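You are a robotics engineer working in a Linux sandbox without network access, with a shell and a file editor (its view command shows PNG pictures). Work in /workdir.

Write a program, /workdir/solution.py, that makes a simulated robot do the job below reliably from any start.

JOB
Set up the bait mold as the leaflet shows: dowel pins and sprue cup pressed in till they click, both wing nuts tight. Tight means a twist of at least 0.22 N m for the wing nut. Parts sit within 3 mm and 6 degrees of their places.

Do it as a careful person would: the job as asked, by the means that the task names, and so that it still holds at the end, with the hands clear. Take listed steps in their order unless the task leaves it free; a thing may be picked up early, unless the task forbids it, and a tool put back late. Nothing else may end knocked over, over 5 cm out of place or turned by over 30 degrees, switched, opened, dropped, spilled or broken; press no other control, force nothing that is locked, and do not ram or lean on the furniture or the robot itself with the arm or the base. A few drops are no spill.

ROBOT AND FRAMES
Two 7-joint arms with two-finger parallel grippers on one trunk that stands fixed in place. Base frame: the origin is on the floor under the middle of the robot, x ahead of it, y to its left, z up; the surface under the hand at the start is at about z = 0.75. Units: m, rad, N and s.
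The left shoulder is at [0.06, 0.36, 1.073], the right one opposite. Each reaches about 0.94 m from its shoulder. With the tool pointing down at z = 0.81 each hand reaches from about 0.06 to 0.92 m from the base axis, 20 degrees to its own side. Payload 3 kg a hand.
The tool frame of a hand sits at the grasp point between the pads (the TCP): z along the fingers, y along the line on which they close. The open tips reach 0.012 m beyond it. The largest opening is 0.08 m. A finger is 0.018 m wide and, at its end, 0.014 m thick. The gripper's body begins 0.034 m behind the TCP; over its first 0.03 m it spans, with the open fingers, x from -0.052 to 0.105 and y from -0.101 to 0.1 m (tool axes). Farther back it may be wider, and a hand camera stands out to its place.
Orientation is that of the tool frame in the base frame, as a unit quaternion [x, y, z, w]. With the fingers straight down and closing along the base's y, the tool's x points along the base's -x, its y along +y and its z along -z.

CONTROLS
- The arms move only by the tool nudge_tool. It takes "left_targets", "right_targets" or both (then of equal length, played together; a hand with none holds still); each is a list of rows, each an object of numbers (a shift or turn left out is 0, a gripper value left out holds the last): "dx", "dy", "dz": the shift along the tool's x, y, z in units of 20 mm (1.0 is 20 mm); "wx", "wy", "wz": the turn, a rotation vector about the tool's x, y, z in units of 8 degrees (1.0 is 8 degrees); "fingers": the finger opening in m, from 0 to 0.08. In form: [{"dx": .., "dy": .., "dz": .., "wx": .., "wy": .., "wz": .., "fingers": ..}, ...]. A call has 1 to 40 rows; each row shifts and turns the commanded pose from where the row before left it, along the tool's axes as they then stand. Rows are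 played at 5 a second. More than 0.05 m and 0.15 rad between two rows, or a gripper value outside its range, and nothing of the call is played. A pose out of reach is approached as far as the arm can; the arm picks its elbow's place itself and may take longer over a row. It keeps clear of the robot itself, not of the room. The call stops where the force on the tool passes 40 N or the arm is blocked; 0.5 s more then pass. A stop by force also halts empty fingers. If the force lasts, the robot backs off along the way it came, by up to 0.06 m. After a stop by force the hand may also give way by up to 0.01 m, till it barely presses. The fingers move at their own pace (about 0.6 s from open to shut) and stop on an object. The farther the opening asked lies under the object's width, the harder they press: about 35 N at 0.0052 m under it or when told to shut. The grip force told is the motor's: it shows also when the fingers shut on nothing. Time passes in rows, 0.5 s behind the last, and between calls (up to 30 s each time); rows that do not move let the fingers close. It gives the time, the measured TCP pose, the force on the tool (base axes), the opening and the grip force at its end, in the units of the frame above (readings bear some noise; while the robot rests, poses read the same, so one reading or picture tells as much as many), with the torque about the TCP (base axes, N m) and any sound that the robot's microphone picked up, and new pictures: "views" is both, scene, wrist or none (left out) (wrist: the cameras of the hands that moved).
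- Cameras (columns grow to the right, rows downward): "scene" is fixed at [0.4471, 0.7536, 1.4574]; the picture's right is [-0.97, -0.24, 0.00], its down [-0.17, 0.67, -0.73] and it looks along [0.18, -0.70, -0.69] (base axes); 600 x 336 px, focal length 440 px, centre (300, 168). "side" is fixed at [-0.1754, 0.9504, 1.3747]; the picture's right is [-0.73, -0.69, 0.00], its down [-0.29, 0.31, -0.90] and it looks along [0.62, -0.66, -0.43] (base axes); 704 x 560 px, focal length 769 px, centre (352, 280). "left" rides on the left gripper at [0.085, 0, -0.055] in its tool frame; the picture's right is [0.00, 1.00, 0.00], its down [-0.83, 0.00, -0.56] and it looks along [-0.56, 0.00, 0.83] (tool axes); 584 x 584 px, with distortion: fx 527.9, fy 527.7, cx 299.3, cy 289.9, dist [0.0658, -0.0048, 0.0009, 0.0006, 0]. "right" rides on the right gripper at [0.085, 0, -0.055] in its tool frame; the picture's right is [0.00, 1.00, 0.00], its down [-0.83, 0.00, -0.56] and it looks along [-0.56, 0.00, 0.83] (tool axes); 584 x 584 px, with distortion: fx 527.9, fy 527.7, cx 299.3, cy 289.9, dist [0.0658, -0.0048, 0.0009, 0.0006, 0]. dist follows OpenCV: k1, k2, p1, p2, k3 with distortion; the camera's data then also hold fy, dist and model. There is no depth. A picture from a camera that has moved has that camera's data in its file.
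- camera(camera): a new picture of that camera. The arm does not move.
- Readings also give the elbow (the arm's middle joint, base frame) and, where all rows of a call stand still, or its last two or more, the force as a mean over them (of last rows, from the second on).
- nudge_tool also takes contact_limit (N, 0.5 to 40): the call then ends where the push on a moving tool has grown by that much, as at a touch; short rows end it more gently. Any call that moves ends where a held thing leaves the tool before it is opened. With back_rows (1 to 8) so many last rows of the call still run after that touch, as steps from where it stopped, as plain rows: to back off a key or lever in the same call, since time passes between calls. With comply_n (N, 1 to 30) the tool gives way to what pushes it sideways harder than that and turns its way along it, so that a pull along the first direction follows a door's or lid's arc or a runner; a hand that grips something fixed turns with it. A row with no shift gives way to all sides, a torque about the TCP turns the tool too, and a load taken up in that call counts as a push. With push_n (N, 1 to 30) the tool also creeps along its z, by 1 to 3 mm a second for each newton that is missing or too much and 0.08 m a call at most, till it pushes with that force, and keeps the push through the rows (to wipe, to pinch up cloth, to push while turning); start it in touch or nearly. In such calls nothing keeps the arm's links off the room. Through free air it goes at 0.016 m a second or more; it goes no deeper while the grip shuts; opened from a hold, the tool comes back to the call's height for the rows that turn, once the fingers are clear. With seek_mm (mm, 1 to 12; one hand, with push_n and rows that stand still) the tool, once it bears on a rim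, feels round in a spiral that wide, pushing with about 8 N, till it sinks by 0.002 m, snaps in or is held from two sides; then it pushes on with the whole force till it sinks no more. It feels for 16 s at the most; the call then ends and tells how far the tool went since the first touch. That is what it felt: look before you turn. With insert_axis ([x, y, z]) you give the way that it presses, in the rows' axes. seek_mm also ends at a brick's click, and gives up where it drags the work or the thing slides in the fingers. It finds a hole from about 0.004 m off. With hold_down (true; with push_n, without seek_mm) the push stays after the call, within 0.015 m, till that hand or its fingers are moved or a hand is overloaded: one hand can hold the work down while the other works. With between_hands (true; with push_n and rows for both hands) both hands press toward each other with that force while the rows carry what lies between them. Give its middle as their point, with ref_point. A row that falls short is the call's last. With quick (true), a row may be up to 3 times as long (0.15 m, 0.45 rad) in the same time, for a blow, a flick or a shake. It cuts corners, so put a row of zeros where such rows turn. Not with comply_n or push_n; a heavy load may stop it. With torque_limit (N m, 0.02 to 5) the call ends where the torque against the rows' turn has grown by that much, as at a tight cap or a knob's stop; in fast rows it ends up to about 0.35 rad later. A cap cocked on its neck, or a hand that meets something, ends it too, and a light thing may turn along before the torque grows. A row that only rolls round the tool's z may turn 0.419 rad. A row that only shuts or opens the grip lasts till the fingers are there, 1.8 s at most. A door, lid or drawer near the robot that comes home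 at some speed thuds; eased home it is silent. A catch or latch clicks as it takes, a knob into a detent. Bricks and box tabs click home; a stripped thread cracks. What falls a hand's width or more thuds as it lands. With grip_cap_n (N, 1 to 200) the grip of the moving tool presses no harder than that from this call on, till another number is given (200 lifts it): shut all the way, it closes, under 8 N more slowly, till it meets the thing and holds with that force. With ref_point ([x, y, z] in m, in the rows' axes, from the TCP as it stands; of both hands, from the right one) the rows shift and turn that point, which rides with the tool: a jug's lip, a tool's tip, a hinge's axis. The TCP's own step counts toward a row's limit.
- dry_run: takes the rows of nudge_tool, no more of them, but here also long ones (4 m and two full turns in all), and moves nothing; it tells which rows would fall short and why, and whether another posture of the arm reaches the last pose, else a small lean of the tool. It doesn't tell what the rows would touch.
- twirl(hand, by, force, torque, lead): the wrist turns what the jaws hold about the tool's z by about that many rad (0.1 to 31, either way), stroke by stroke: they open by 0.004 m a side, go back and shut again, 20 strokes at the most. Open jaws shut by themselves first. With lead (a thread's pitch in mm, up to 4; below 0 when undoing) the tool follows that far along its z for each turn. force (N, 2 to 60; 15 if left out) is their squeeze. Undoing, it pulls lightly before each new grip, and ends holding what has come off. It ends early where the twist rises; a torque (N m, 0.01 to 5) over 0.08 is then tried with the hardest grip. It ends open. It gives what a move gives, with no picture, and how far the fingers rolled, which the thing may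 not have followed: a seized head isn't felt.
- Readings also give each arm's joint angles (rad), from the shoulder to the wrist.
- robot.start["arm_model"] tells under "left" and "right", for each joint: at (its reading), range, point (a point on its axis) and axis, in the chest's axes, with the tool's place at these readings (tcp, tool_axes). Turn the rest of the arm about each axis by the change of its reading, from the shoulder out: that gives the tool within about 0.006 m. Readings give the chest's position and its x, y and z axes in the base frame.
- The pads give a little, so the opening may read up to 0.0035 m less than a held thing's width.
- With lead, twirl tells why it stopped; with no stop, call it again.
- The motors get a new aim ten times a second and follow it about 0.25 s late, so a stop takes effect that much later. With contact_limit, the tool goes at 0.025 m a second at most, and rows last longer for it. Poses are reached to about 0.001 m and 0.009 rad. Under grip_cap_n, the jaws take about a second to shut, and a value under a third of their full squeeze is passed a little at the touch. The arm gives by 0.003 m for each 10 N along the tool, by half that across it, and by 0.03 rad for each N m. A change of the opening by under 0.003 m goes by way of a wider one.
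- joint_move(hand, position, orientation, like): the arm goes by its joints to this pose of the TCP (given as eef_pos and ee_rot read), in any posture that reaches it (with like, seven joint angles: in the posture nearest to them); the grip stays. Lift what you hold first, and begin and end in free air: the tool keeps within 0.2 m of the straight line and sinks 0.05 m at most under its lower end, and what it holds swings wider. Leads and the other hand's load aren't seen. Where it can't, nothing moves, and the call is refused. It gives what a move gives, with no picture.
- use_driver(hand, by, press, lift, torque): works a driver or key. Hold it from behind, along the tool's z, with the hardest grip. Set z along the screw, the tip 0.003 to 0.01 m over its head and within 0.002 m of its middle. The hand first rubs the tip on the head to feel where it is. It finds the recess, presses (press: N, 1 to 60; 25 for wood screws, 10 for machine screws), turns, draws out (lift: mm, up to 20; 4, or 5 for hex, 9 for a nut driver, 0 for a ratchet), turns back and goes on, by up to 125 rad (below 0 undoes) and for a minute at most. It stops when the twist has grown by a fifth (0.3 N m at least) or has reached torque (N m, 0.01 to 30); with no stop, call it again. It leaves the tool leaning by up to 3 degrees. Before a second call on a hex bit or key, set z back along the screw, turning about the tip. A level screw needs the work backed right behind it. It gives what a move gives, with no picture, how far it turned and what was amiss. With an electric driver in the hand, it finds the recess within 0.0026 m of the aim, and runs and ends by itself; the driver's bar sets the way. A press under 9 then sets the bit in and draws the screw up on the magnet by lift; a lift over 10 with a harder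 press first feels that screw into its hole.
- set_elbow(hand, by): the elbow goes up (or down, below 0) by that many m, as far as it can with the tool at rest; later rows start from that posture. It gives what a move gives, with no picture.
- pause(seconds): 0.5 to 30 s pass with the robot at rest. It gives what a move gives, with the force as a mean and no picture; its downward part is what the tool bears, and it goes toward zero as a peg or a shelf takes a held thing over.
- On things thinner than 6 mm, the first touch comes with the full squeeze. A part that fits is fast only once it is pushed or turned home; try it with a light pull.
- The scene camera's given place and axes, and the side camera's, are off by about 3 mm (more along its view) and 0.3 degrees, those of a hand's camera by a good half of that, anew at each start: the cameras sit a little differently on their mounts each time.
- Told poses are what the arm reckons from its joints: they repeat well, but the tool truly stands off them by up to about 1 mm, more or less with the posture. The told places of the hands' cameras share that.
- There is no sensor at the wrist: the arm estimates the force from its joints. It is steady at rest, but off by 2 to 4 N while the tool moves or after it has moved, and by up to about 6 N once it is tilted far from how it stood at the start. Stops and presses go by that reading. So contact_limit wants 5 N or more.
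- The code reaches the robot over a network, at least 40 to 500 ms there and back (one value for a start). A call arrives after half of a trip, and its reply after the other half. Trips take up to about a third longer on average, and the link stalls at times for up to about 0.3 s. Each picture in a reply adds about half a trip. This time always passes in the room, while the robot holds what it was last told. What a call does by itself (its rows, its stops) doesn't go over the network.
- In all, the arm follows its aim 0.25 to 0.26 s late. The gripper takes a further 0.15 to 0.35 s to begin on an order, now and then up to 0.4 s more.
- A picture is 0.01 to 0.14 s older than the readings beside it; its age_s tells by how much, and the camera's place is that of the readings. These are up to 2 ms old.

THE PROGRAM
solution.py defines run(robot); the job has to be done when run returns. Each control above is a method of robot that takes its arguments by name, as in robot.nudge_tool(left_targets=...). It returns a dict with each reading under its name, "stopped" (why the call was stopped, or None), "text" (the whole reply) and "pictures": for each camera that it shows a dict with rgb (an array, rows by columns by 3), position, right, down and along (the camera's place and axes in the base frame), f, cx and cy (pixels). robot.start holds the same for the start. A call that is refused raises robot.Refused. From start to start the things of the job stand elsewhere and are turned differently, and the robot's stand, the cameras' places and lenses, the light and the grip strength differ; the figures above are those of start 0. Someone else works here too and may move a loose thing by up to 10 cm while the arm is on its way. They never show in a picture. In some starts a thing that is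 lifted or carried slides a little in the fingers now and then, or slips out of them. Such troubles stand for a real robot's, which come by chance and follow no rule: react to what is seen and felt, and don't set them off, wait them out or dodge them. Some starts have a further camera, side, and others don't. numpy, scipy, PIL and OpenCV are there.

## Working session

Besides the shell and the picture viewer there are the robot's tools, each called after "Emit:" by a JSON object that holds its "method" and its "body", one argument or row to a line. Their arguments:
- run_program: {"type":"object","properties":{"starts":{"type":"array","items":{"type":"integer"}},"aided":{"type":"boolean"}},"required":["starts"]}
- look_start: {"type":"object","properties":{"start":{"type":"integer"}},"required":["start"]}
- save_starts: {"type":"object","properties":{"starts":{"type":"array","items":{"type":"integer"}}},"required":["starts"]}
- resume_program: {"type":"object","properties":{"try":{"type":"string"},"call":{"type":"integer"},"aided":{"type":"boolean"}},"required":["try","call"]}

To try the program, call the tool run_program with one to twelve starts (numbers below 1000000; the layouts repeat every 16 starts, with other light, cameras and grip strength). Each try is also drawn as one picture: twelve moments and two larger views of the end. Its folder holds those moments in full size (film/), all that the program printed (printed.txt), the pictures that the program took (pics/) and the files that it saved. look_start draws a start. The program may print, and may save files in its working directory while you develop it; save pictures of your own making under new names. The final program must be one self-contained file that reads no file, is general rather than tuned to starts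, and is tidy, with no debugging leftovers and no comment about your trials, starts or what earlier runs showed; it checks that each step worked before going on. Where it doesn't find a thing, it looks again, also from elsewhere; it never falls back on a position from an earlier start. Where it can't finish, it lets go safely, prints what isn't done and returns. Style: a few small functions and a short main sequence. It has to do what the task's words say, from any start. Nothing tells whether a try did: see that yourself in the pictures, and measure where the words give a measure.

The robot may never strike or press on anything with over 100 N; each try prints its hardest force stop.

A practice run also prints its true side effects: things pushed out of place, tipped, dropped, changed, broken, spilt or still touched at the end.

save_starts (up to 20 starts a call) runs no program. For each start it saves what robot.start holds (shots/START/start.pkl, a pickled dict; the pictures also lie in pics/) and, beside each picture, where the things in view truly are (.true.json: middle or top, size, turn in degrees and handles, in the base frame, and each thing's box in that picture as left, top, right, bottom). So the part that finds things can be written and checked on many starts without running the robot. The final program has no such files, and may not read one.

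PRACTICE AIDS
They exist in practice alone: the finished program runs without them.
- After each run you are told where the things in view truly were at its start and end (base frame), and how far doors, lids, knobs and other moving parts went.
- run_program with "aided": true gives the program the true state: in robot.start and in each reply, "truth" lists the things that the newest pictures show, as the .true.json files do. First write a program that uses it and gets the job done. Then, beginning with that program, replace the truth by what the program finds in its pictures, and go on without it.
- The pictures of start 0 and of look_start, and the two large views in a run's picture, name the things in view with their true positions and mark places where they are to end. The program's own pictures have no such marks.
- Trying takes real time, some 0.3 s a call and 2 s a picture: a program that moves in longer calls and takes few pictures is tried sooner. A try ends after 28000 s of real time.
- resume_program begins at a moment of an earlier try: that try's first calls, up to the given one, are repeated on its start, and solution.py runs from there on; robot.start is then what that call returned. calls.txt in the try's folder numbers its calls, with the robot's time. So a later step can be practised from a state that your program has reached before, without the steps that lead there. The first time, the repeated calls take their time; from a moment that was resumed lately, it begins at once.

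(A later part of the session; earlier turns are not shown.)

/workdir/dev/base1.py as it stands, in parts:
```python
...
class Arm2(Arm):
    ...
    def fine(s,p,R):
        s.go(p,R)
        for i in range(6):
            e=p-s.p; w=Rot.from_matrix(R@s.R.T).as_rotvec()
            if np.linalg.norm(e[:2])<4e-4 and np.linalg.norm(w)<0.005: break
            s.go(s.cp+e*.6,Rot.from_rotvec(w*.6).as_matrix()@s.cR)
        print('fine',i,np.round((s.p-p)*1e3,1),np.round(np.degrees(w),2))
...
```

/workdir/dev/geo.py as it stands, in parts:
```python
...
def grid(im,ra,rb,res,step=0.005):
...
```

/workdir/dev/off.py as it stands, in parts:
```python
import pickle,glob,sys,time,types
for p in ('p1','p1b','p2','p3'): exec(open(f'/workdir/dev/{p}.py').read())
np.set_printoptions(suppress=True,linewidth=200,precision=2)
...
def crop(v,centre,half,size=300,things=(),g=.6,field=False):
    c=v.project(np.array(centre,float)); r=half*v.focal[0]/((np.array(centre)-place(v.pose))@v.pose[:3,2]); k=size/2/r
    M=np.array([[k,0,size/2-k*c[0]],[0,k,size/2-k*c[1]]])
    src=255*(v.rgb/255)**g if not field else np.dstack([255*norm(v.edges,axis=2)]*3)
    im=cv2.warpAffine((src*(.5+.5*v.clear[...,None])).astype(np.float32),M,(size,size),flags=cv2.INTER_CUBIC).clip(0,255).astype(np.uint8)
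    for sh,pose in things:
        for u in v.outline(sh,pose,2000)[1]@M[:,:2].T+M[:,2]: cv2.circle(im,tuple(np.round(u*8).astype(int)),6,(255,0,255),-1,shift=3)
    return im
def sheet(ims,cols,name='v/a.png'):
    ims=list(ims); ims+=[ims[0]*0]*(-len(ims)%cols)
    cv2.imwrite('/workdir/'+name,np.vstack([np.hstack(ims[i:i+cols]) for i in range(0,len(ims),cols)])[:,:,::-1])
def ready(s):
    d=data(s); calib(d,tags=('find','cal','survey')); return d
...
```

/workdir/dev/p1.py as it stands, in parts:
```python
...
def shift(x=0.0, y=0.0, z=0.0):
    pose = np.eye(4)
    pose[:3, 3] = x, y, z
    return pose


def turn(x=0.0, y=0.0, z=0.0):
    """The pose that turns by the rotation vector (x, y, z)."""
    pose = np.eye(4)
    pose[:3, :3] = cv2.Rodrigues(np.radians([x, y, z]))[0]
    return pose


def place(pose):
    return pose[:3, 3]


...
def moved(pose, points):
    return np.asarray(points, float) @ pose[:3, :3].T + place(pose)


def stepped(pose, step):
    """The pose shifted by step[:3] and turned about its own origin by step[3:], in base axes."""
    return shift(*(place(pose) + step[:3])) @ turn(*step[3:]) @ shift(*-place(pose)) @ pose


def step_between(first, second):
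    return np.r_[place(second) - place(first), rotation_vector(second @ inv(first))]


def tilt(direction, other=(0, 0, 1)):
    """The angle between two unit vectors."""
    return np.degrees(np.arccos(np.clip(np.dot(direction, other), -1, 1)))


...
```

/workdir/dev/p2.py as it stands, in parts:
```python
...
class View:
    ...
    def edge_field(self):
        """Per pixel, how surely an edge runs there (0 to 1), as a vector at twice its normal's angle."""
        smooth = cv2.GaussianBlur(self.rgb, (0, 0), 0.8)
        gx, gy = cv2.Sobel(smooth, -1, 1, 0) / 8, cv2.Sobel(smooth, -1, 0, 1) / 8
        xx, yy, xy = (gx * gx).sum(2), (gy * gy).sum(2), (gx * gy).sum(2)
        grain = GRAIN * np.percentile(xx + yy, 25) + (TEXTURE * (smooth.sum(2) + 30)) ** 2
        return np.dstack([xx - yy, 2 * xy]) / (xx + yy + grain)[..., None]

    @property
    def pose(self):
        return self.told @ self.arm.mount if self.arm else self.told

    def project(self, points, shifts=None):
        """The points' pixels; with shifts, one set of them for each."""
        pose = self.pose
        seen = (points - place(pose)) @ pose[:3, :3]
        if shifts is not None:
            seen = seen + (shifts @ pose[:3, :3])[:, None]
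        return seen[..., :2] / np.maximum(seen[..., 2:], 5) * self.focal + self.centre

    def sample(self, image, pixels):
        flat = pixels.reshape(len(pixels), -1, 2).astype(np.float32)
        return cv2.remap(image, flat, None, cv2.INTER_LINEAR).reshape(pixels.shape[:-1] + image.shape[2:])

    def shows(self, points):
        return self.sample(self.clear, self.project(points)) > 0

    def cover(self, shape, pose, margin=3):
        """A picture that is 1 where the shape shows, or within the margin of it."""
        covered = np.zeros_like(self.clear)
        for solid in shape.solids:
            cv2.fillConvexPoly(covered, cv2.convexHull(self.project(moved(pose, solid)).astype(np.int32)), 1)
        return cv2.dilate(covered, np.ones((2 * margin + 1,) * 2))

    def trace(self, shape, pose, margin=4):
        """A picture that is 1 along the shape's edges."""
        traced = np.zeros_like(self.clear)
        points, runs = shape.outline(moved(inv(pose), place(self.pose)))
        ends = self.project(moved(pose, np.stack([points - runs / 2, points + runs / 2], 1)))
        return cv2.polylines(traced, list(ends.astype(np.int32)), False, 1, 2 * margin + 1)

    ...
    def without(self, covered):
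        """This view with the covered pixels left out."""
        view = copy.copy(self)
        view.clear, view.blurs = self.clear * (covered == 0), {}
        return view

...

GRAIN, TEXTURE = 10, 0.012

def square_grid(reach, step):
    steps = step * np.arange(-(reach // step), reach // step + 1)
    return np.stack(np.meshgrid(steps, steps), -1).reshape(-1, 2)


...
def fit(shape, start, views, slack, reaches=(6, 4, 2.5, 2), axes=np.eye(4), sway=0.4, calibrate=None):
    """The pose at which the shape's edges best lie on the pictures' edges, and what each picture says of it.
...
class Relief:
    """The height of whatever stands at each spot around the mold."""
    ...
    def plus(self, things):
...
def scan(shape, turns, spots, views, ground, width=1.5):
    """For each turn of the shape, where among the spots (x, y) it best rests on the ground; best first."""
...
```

View /workdir/v/a.png

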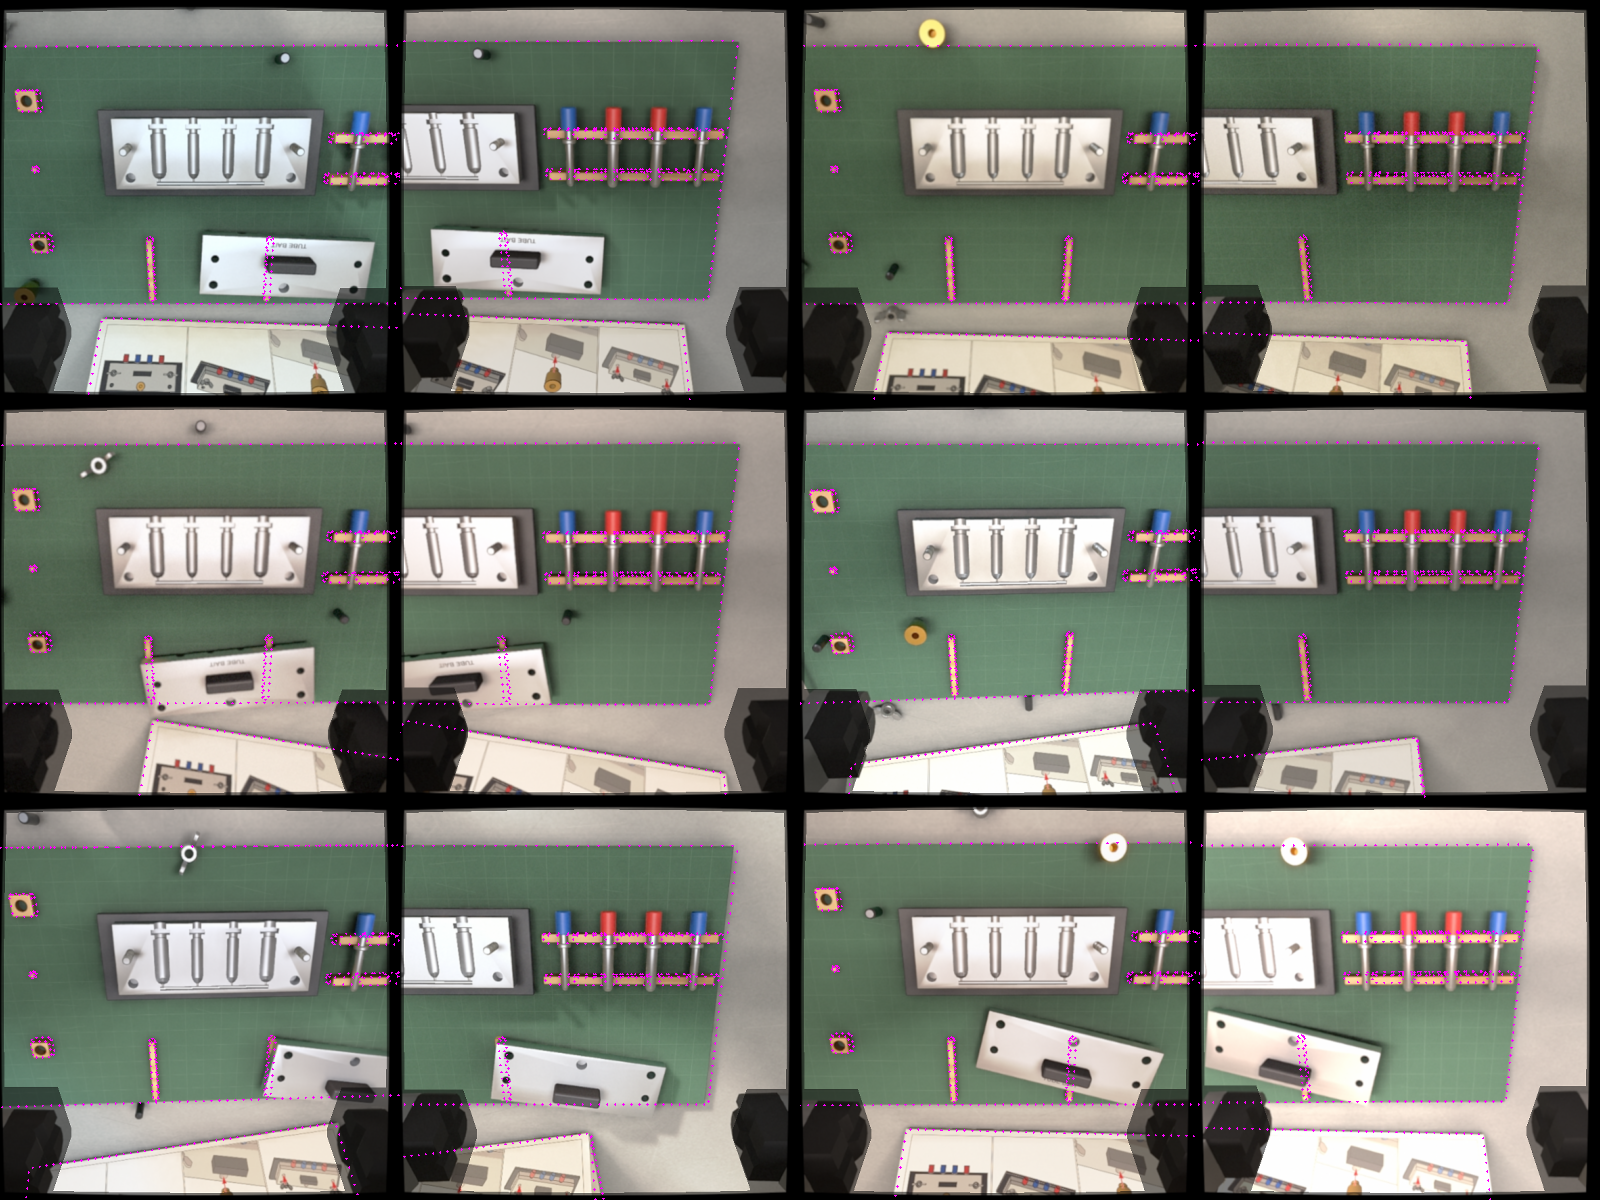

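```bash
cd /workdir && cat > dev/p2b.py <<'E'
# ---------------------------------------------------------------- finding loose parts

def headings(step, span, *rests):
    return [turn(z=heading) @ rest for rest in rests or [np.eye(4)] for heading in range(0, span, step)]


class Kind:
    """A sort of part: the ways that it can lie, how finely to search for it, and its handle's colour."""

    def __init__(self, name, shape, rests, step=2.5, colour=None):
        self.name, self.shape, self.rests, self.step, self.colour = name, shape, rests, step, colour


LYING_NUT = [turn(x=98) @ turn(z=11), turn(x=98) @ turn(z=-11), turn(x=116)]
DOWEL_PIN = Kind("dowel pin", PIN, [np.eye(4)] + headings(15, 180, turn(x=90)))
WING_NUT = Kind("wing nut", NUT, headings(15, 180) + headings(20, 360, *LYING_NUT))
SPRUE_CUP = Kind("sprue cup", CUP, [np.eye(4), turn(x=180)] + headings(20, 360, turn(x=85)))
RED_ROD = Kind("thick core rod", THICK_ROD, headings(5, 360), colour=0)
BLUE_ROD = Kind("thin core rod", THIN_ROD, headings(5, 360), colour=2)
MOLD_TOP = Kind("mold top", TOP, headings(6, 360), step=6)


def tint(rgb, channel):
    """How much one colour channel stands out from the other two."""
    rest = np.delete(rgb, channel, -1).max(-1)
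    return (rgb[..., channel] - rest) / (rgb[..., channel] + rest + 30)


def clues(kind, views, ground, most):
    """The spots where the pictures show the kind's colour, or edges that run in several directions."""
    spots = np.moveaxis(np.indices(ground.CELLS), 0, -1) * ground.CELL + ground.origin
    points = np.dstack([spots, ground.heights + 9])
    total, seen = np.zeros((2, *ground.CELLS))
    for view in views:
        if kind.colour is None:
            strength = norm(view.edges, axis=2, keepdims=True)
            signs = np.dstack([strength, view.edges]) * strength ** 2
        else:
            signs = np.dstack([tint(view.rgb, kind.colour) > 0.28, 0 * view.edges]).astype(np.float32)
        signs = view.sample(cv2.GaussianBlur(signs * view.clear[..., None], (0, 0), 1.5), view.project(points))
        signs = cv2.GaussianBlur(signs, (0, 0), kind.step ** 2 / 2)
        total += signs[..., 0] - norm(signs[..., 1:], axis=2)
        seen += cv2.GaussianBlur(view.shows(points) * 1.0, (0, 0), 3)
    mean = total / (seen + 0.5)
    peaks = (mean == cv2.dilate(mean, np.ones((9, 9)))) & (mean > 0.015)
    return spots[peaks][np.argsort(-mean[peaks])[:most]]


def merit(match):
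    return (match.borne - 0.35 * match.shown).sum()


def examine(kind, spot, views, ground):
    """The best match of a kind of part near a spot, or None."""
    views = [view for view in views if view.cover_any(spot, ground)]
    if not views:
        return None
    found = scan(kind.shape, kind.rests, spot + square_grid(7 * kind.step, kind.step), views, ground, kind.step ** 2 / 5)
    matches = [fit(kind.shape, pose, views, (4, 4, 2, 5, 5, 10), (2 * kind.step, 4, 3, 2, 2), sway=0.6)
               for score, pose in found[:3] if score > 0]
    return max(matches, key=merit, default=None)


E
python3 - <<'E'
s=open('/workdir/dev/p2b.py').read()
s=s.replace("    views = [view for view in views if view.cover_any(spot, ground)]\n","    around = np.insert(spot + square_grid(15, 5), 2, ground.at(spot) + 9, 1)\n    views = [view for view in views if view.shows(around).mean() > 0.2]\n")
open('/workdir/dev/p2b.py','w').write(s)
s=open('/workdir/dev/off.py').read().replace("('p1','p1b','p2','p3')","('p1','p1b','p2','p2b','p3')"); open('/workdir/dev/off.py','w').write(s)
E
cat > dev/t3.py <<'E'
exec(open('dev/off.py').read())
cv2.setNumThreads(1)
ims=[]
for s in map(int,sys.argv[1:]):
    d=ready(s); m=stepped(d['fit']['right'],step_between(d['fit']['right'],d['fit']['left'])/2); V=views(d,('find','survey'))
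    ground=Relief(m); best=[]; t=time.time()
    for x in (240,320):
        for y in range(-240,241,80): best+=scan(LEAFLET,[turn(z=a) for a in range(-30,31,3)],place(m)[:2]+[x,y]+square_grid(40,8),V,ground,5)[:1]
    leaf=fit(LEAFLET,max(best,key=lambda b:b[0])[1],V,[20,20,1,.2,.2,5],(12,8,5,3),sway=1).pose
    known=[(MOLD,m),(PLATE,m),(HOLDERS,m),(LEAFLET,leaf)]; ground=ground.plus(known[:3]+[(BOARD,m)])
    W=[v.without(sum(v.cover(*k) for k in known)+v.trace(BOARD,m,3)) for v in V]
    print('START',s)
    for kinds,n in (((RED_ROD,),4),((BLUE_ROD,),4),((MOLD_TOP,),3),((WING_NUT,SPRUE_CUP,DOWEL_PIN),12)):
        got=[]
        for spot in clues(kinds[0],W,ground,n):
            R=[(k,examine(k,spot,W,ground)) for k in kinds]; R=sorted([(k,r) for k,r in R if r],key=lambda x:-merit(x[1]))
            if not R: continue
            k,r=R[0]; c=moved(r.pose,(k.shape.corners.min(0)+k.shape.corners.max(0))/2)
            tr=min([t for t in d['truth'] if 'centre' in t and 'board' not in t['name']],key=lambda t:norm(np.array(t['centre'])*1000-c)); e=c-np.array(tr['centre'])*1000
            ok=tr['name']==k.name and norm(e)<5
            if not(ok and r.share>.45 and (k.colour is not None)): print(' ','ok ' if ok else 'BAD',k.name[-3:],spot-place(m)[:2],np.round(e,1),'tilt %.0f/%d'%(tilt(r.pose[:3,2]),tr['tilt']),*['%s %.0f %.2f'%(k.name[-3:],merit(r),r.share) for k,r in R])
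            if ok: got.append((k.shape,r.pose))
        W=[v.without(sum(v.cover(*k) for k in got)) if got else v for v in W]
    print(time.time()-t)
E
python3 dev/t3.py 1 8 12
```

```text
START 1
  BAD rod [-110.    8.] [  3.5 -27.9  -0.1] tilt 2/0 rod -332 0.13
  ok  rod [-24. 148.] [-0.3  0.7 -0.6] tilt 1/0 rod -5 0.35
  ok  rod [-26. 280.] [-1.4  0.3 -0.1] tilt 0/0 rod 40 0.42
  BAD top [146.  68.] [ 2.7 18.5 -4.5] tilt 1/0 top 342 0.41
  BAD top [140. -68.] [  3.4 -15.3  -4.9] tilt 1/0 top 452 0.43
  BAD top [-16. 148.] [-10.6   5.   -8.3] tilt 3/0 top -1263 0.10
  ok  nut [-118.  -52.] [-0.3  0.1  0.1] tilt 0/0 nut 269 0.51 pin 2 0.35 cup -76 0.26
  ok  nut [-118.   48.] [-0.4  0.2 -1.1] tilt 98/98 nut 366 0.56 pin -25 0.32 cup -63 0.29
  BAD pin [176.  82.] [ 21.8  82.2 -15.6] tilt 11/0 pin -15 0.32 cup -68 0.23 nut -103 0.22
  BAD pin [142.  82.] [-11.3  79.6 -14.8] tilt 12/0 pin 10 0.37 cup -21 0.32 nut -122 0.26
  ok  pin [  96. -280.] [ 0.2 -0.5  0.6] tilt 2/0 pin 96 0.72 cup -66 0.20 nut -87 0.20
  BAD pin [144. -82.] [-11.  -80.7 -14.9] tilt 13/0 pin 2 0.35 cup -70 0.28 nut -117 0.18
  ok  pin [ -72. -190.] [ 0.5 -0.2  0.5] tilt 1/0 pin 73 0.54 cup -67 0.24 nut -69 0.25
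  ok  cup [-116.   20.] [-0.2  0.1 -1.1] tilt 1/0 cup 430 0.85 pin 19 0.38 nut -174 0.23
  BAD pin [176.   0.] [ 27.  -16.8 -21.1] tilt 90/0 pin 24 0.39 nut -93 0.22 cup -223 0.16
  BAD pin [144.  24.] [ 14.   16.7 -21.4] tilt 91/0 pin -58 0.27 cup -175 0.21 nut -225 0.19
  BAD pin [176. -86.] [ 21.6 -81.6 -15.2] tilt 8/0 pin -29 0.30 cup -78 0.22 nut -143 0.16
  BAD pin [146. -24.] [ 13.3 -15.5 -20.7] tilt 89/0 pin -66 0.27 cup -195 0.20 nut -235 0.20
14.210046529769897
START 8
  ok  rod [-24. 148.] [ 0.9  0.7 -0.4] tilt 3/0 rod 89 0.42
  BAD top [ 100. -188.] [-11.8  -5.2   6.7] tilt 1/0 top -516 0.18
  BAD top [ 186. -184.] [16.3 10.1 20.9] tilt 0/116 top -457 0.13
  BAD top [  28. -310.] [-21.7  -3.8  -1.1] tilt 1/0 top -11 0.35
  ok  nut [ 198. -156.] [-0.1  0.2 -1.4] tilt 114/116 nut 89 0.44 pin -31 0.25 cup -60 0.27
  ok  nut [-138.  -26.] [ 0.6  0.4 -1.6] tilt 2/0 nut 248 0.54 pin 12 0.37 cup -67 0.27
  BAD pin [  22. -276.] [-91.3   5.3 -11.1] tilt 86/0 pin 33 0.44 nut -52 0.29 cup -80 0.21
  BAD cup [ 102. -256.] [11.2 -1.8 -8.8] tilt 88/0 cup -29 0.29 pin -48 0.21 nut -86 0.23
  ok  cup [  96. -102.] [ 0.6  0.2 -2.7] tilt 1/0 cup 376 0.71 pin -61 0.25 nut -202 0.20
  BAD cup [  90. -296.] [ -1.3 -16.3 -13.5] tilt 91/0 cup 42 0.46 pin 8 0.42 nut -11 0.32
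  ok  pin [214.  26.] [ 0.9  0.  -2.4] tilt 91/90 pin 103 0.64 nut -78 0.25 cup -111 0.20
  BAD pin [ 192. -276.] [ 84.   14.9 -12.3] tilt 94/0 pin -22 0.23 cup -27 0.28
  BAD pin [ 182. -240.] [66.  36.9 -9.6] tilt 5/0 pin -22 0.25 cup -38 0.26 nut -75 0.21
  BAD pin [  22. -334.] [-84.  -43.7 -26.8] tilt 89/0 pin 24 0.44 cup -52 0.26 nut -81 0.24
  ok  pin [ 106. -214.] [ 0.1  0.2 -1.9] tilt 1/0 pin 182 0.71 cup -14 0.31 nut -44 0.29
  BAD pin [  30. -306.] [-81.  -43.1 -24.9] tilt 90/0 pin 19 0.42 cup -52 0.26 nut -76 0.22
12.046304941177368
START 12
  BAD rod [-122. -158.] [-29.8  -1.7  -5.2] tilt 5/0 rod -238 0.16
  BAD top [184. 170.] [ 5.1 66.3 -7.3] tilt 4/2 top -145 0.30
  BAD pin [-110.  -44.] [-1.2  1.1 -2.5] tilt 3/20 pin 30 0.40 nut 6 0.35 cup -86 0.24
  ok  nut [ 176. -220.] [-0.1  1.4 -0.6] tilt 1/0 nut 34 0.43 pin -8 0.30 cup -59 0.21
  BAD pin [170.   6.] [ 19.9 -80.7  -8.5] tilt 3/2 pin 39 0.44 cup -82 0.23 nut -112 0.23
  BAD pin [164. 168.] [ 19.8  77.5 -14.1] tilt 2/2 pin 27 0.44 cup -57 0.27 nut -124 0.22
  BAD cup [200. 168.] [ 27.3  78.  -13.2] tilt 90/2 cup 4 0.36 pin -1 0.34 nut -66 0.22
  ok  pin [-126.   66.] [ 0.2 -0.8  3.3] tilt 0/0 pin 205 0.65 cup -148 0.21 nut -285 0.18
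  ok  cup [-118. -156.] [0.2 0.4 0.4] tilt 1/0 cup 412 0.75 pin -15 0.33 nut -201 0.23
  BAD pin [136. 178.] [-12.3  78.  -13.5] tilt 5/2 pin 4 0.36 cup -129 0.18 nut -147 0.20
  BAD cup [212.   0.] [ 29.  -81.1  -9.8] tilt 90/2 cup 37 0.41 pin 16 0.39 nut -42 0.30
  BAD pin [206.  88.] [ 23.   -8.3 -13.8] tilt 92/2 pin -23 0.28 nut -37 0.23 cup -93 0.20
  BAD pin [140.  -6.] [-30.3 -82.9 -13.3] tilt 93/2 pin 42 0.41 cup -170 0.19 nut -177 0.22
  ok  pin [ 154. -160.] [0.  1.1 0.5] tilt 2/0 pin 134 0.71 cup -98 0.19
12.782190084457397
```

```bash
cd /workdir && cat > dev/t4.py <<'E'
exec(open('dev/off.py').read())
ims=[]
def near(d,name,i=0):
    t=[t for t in d['truth'] if t['name']==name][i]; c=np.array(t['centre'])*1000
    V=sorted([v for v in views(d) if v.shows(c[None]+[[0,0,0]])[0]],key=lambda v:norm(place(v.pose)-c))
    return t,c,V
for s,k,i in ((1,WING_NUT,0),(1,WING_NUT,1),(12,WING_NUT,0),(12,WING_NUT,1),(1,SPRUE_CUP,0)):
    d=ready(s); m=d['fit']['right']; g=Relief(m).plus([(BOARD,m),(HOLDERS,m)])
    t,c,V=near(d,k.name,i); r=examine(k,c[:2],V[:5],g); print(t['centre'],t['tilt'],tilt(r.pose[:3,2]),r.borne/r.shown)
    ims+=[crop(v,c,24,265,[(k.shape,r.pose)]) for v in (V[0],V[1],V[2],V[-1])]+[crop(v,c,24,265,field=True) for v in (V[0],V[-1])]
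sheet(ims,6)
E
python3 dev/t4.py
```

```text
[0.566, -0.052, 0.757] 98 104.21192824774504 [0.59 0.61 0.49 0.48 0.45]
[0.569, -0.153, 0.761] 0 0.10820478557264893 [0.62 0.56 0.54 0.61 0.58]
[0.817, -0.167, 0.771] 0 0.46442870483202764 [0.5  0.54 0.5  0.56 0.46]
[0.525, 0.005, 0.763] 20 12.769554464493995 [0.41 0.45 0.26 0.44 0.37]
[0.579, -0.083, 0.764] 0 1.074242229124466 [0.81 0.84 0.58 0.71 0.69]
```

View /workdir/v/a.png

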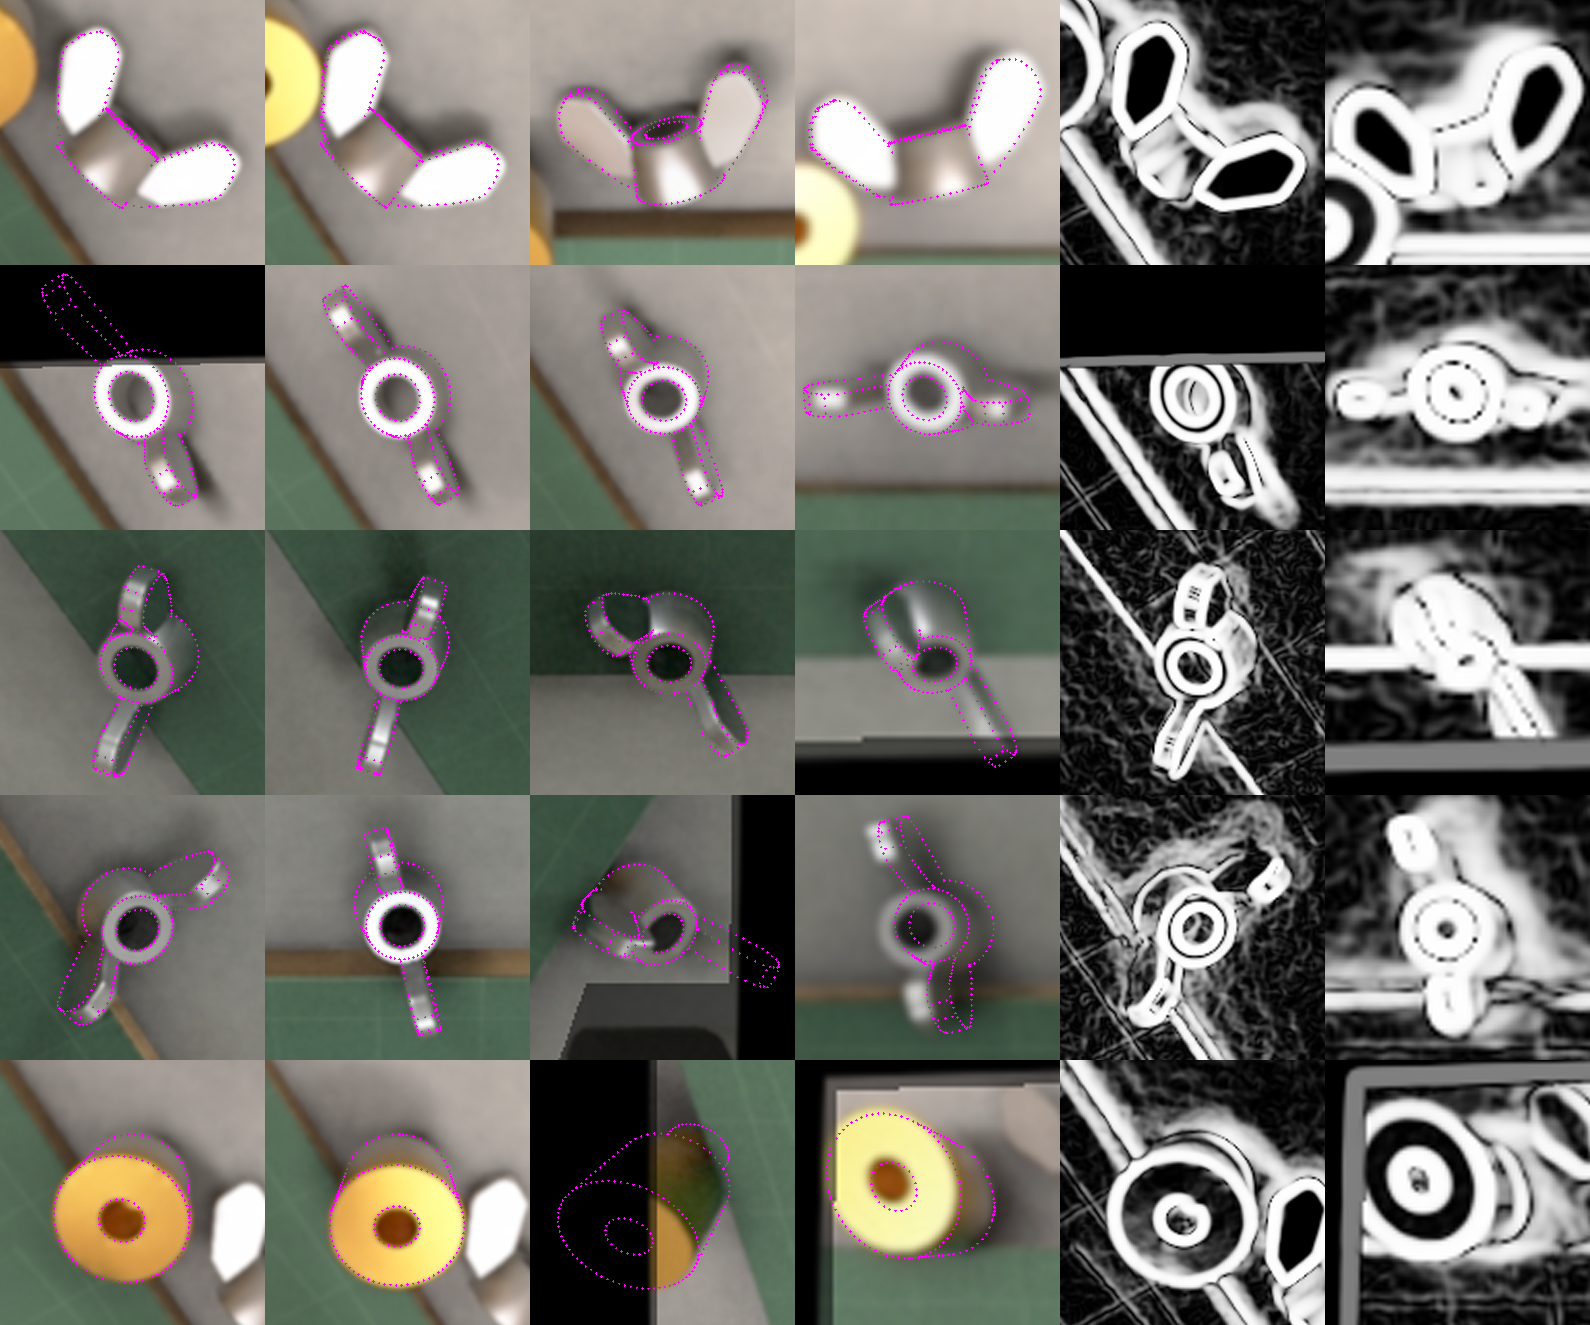

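```bash
cd /workdir && python3 - <<'E'
s=open('dev/p2.py').read()
a=s.index('        smooth = cv2.GaussianBlur(self.rgb'); b=s.index('    @property\n    def pose')
s=s[:a]+'''        fine, coarse = (cv2.GaussianBlur(self.rgb, (0, 0), width) for width in (0.8, 3))
        gx, gy, cx, cy = (cv2.Sobel(image, -1, i, 1 - i) / 8 for image in (fine, coarse) for i in (1, 0))
        xx, yy, xy = (gx * gx).sum(2), (gy * gy).sum(2), (gx * gy).sum(2)
        grain = GRAIN * np.percentile(xx + yy, 25) + (TEXTURE * (fine.sum(2) + 30)) ** 2
        crisp = np.clip(3 - 3.2 * (gx * cx + gy * cy).sum(2) / (xx + yy + 1e-6), 0, 1)  # shadows are soft
        return np.dstack([xx - yy, 2 * xy]) * (crisp / (xx + yy + grain))[..., None]

'''+s[b:]
s=s.replace("GRAIN, TEXTURE = 10, 0.012","GRAIN, TEXTURE = 10, 0.008")
open('dev/p2.py','w').write(s)
E
cat > dev/t4.py <<'E'
exec(open('dev/off.py').read())
from geo import grid
ims=[]
def near(d,name,i=0):
    t=[t for t in d['truth'] if t['name']==name][i]; c=np.array(t['centre'])*1000
    V=sorted([v for v in views(d) if v.shows(c[None]+[[0,0,0]])[0]],key=lambda v:norm(place(v.pose)-c))
    return t,c,V
def plane(v,pose,f,ra,rb,n=400):
    A,B=np.meshgrid(np.linspace(*ra,n,endpoint=False),np.linspace(*rb,n,endpoint=False)); im=(255*(v.sample(v.rgb,v.project(moved(pose,np.dstack(f(A,B)))))/255)**.7).astype(np.uint8)
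    return grid(im,np.array(ra)/1e3,np.array(rb)/1e3,(ra[1]-ra[0])/n/1e3,.005)
for s,i in ((1,0),(4,0),(5,0),(5,1),(4,1)):
    d=ready(s); m=d['fit']['right']; g=Relief(m).plus([(BOARD,m),(HOLDERS,m)]); k=WING_NUT
    t,c,V=near(d,k.name,i)
    if t['tilt']<90: continue
    r=examine(k,c[:2],V[:5],g); print(t['centre'],t['tilt'],tilt(r.pose[:3,2]),tilt(r.pose[:3,0]),r.borne/r.shown); sg=np.sign(r.pose[2,1])
    ims+=[plane(v,r.pose,lambda A,B:(A,2*sg+0*A,B),(-22,22),(-12,32)) for v in V[:1]]
ims+=[crop(V[0],c,24,400,field=True)]
d=ready(9); m=d['fit']['left']; V=views(d,None,'left')
for sh,p in ((THICK_ROD,(-29,190,-9)),(THIN_ROD,(-29,146,-10.5))):
    r=fit(sh,m@shift(*p),V,[3,3,3,.01,3,3]); print(r.borne/(r.shown+1),step_between(m,r.pose)); ims+=[crop(v,moved(r.pose,[29,0,0]),48,400,[(sh,r.pose)]) for v in (V[-2],V[-4 if len(V)==8 else 5])][:1]
r=fit(TOP,m@shift(140,0,-18),V,[3,3,3,3,3,3]); print(r.borne/(r.shown+1),step_between(m,r.pose)); ims+=[crop(v,moved(r.pose,[0,0,20]),60,400,[(TOP,r.pose)]) for v in (V[0],V[1])]
sheet(ims,4)
E
python3 dev/t4.py
```

```text
[0.566, -0.052, 0.757] 98 104.19345970222574 101.62309973073339 [0.6  0.61 0.46 0.47 0.42]
[0.559, -0.379, 0.757] 98 99.34574236824932 78.2285235103029 [0.45 0.46 0.48 0.58 0.64]
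[0.54, -0.236, 0.757] 98 96.420666129286 100.45483986794015 [0.42 0.4  0.33 0.27 0.39]
[0.   0.   0.   0.   0.   0.44 0.45 0.47] [-29.3  190.21  -8.91   0.    -0.81  -0.13]
[0.34 0.38 0.   0.4  0.43 0.42 0.4  0.38] [-29.33 146.27 -10.05  -0.    -0.42  -0.3 ]
[0.68 0.55 0.8  0.   0.83 0.66 0.66 0.09] [140.79   0.13 -19.08  -0.14  -0.42  -0.2 ]
```

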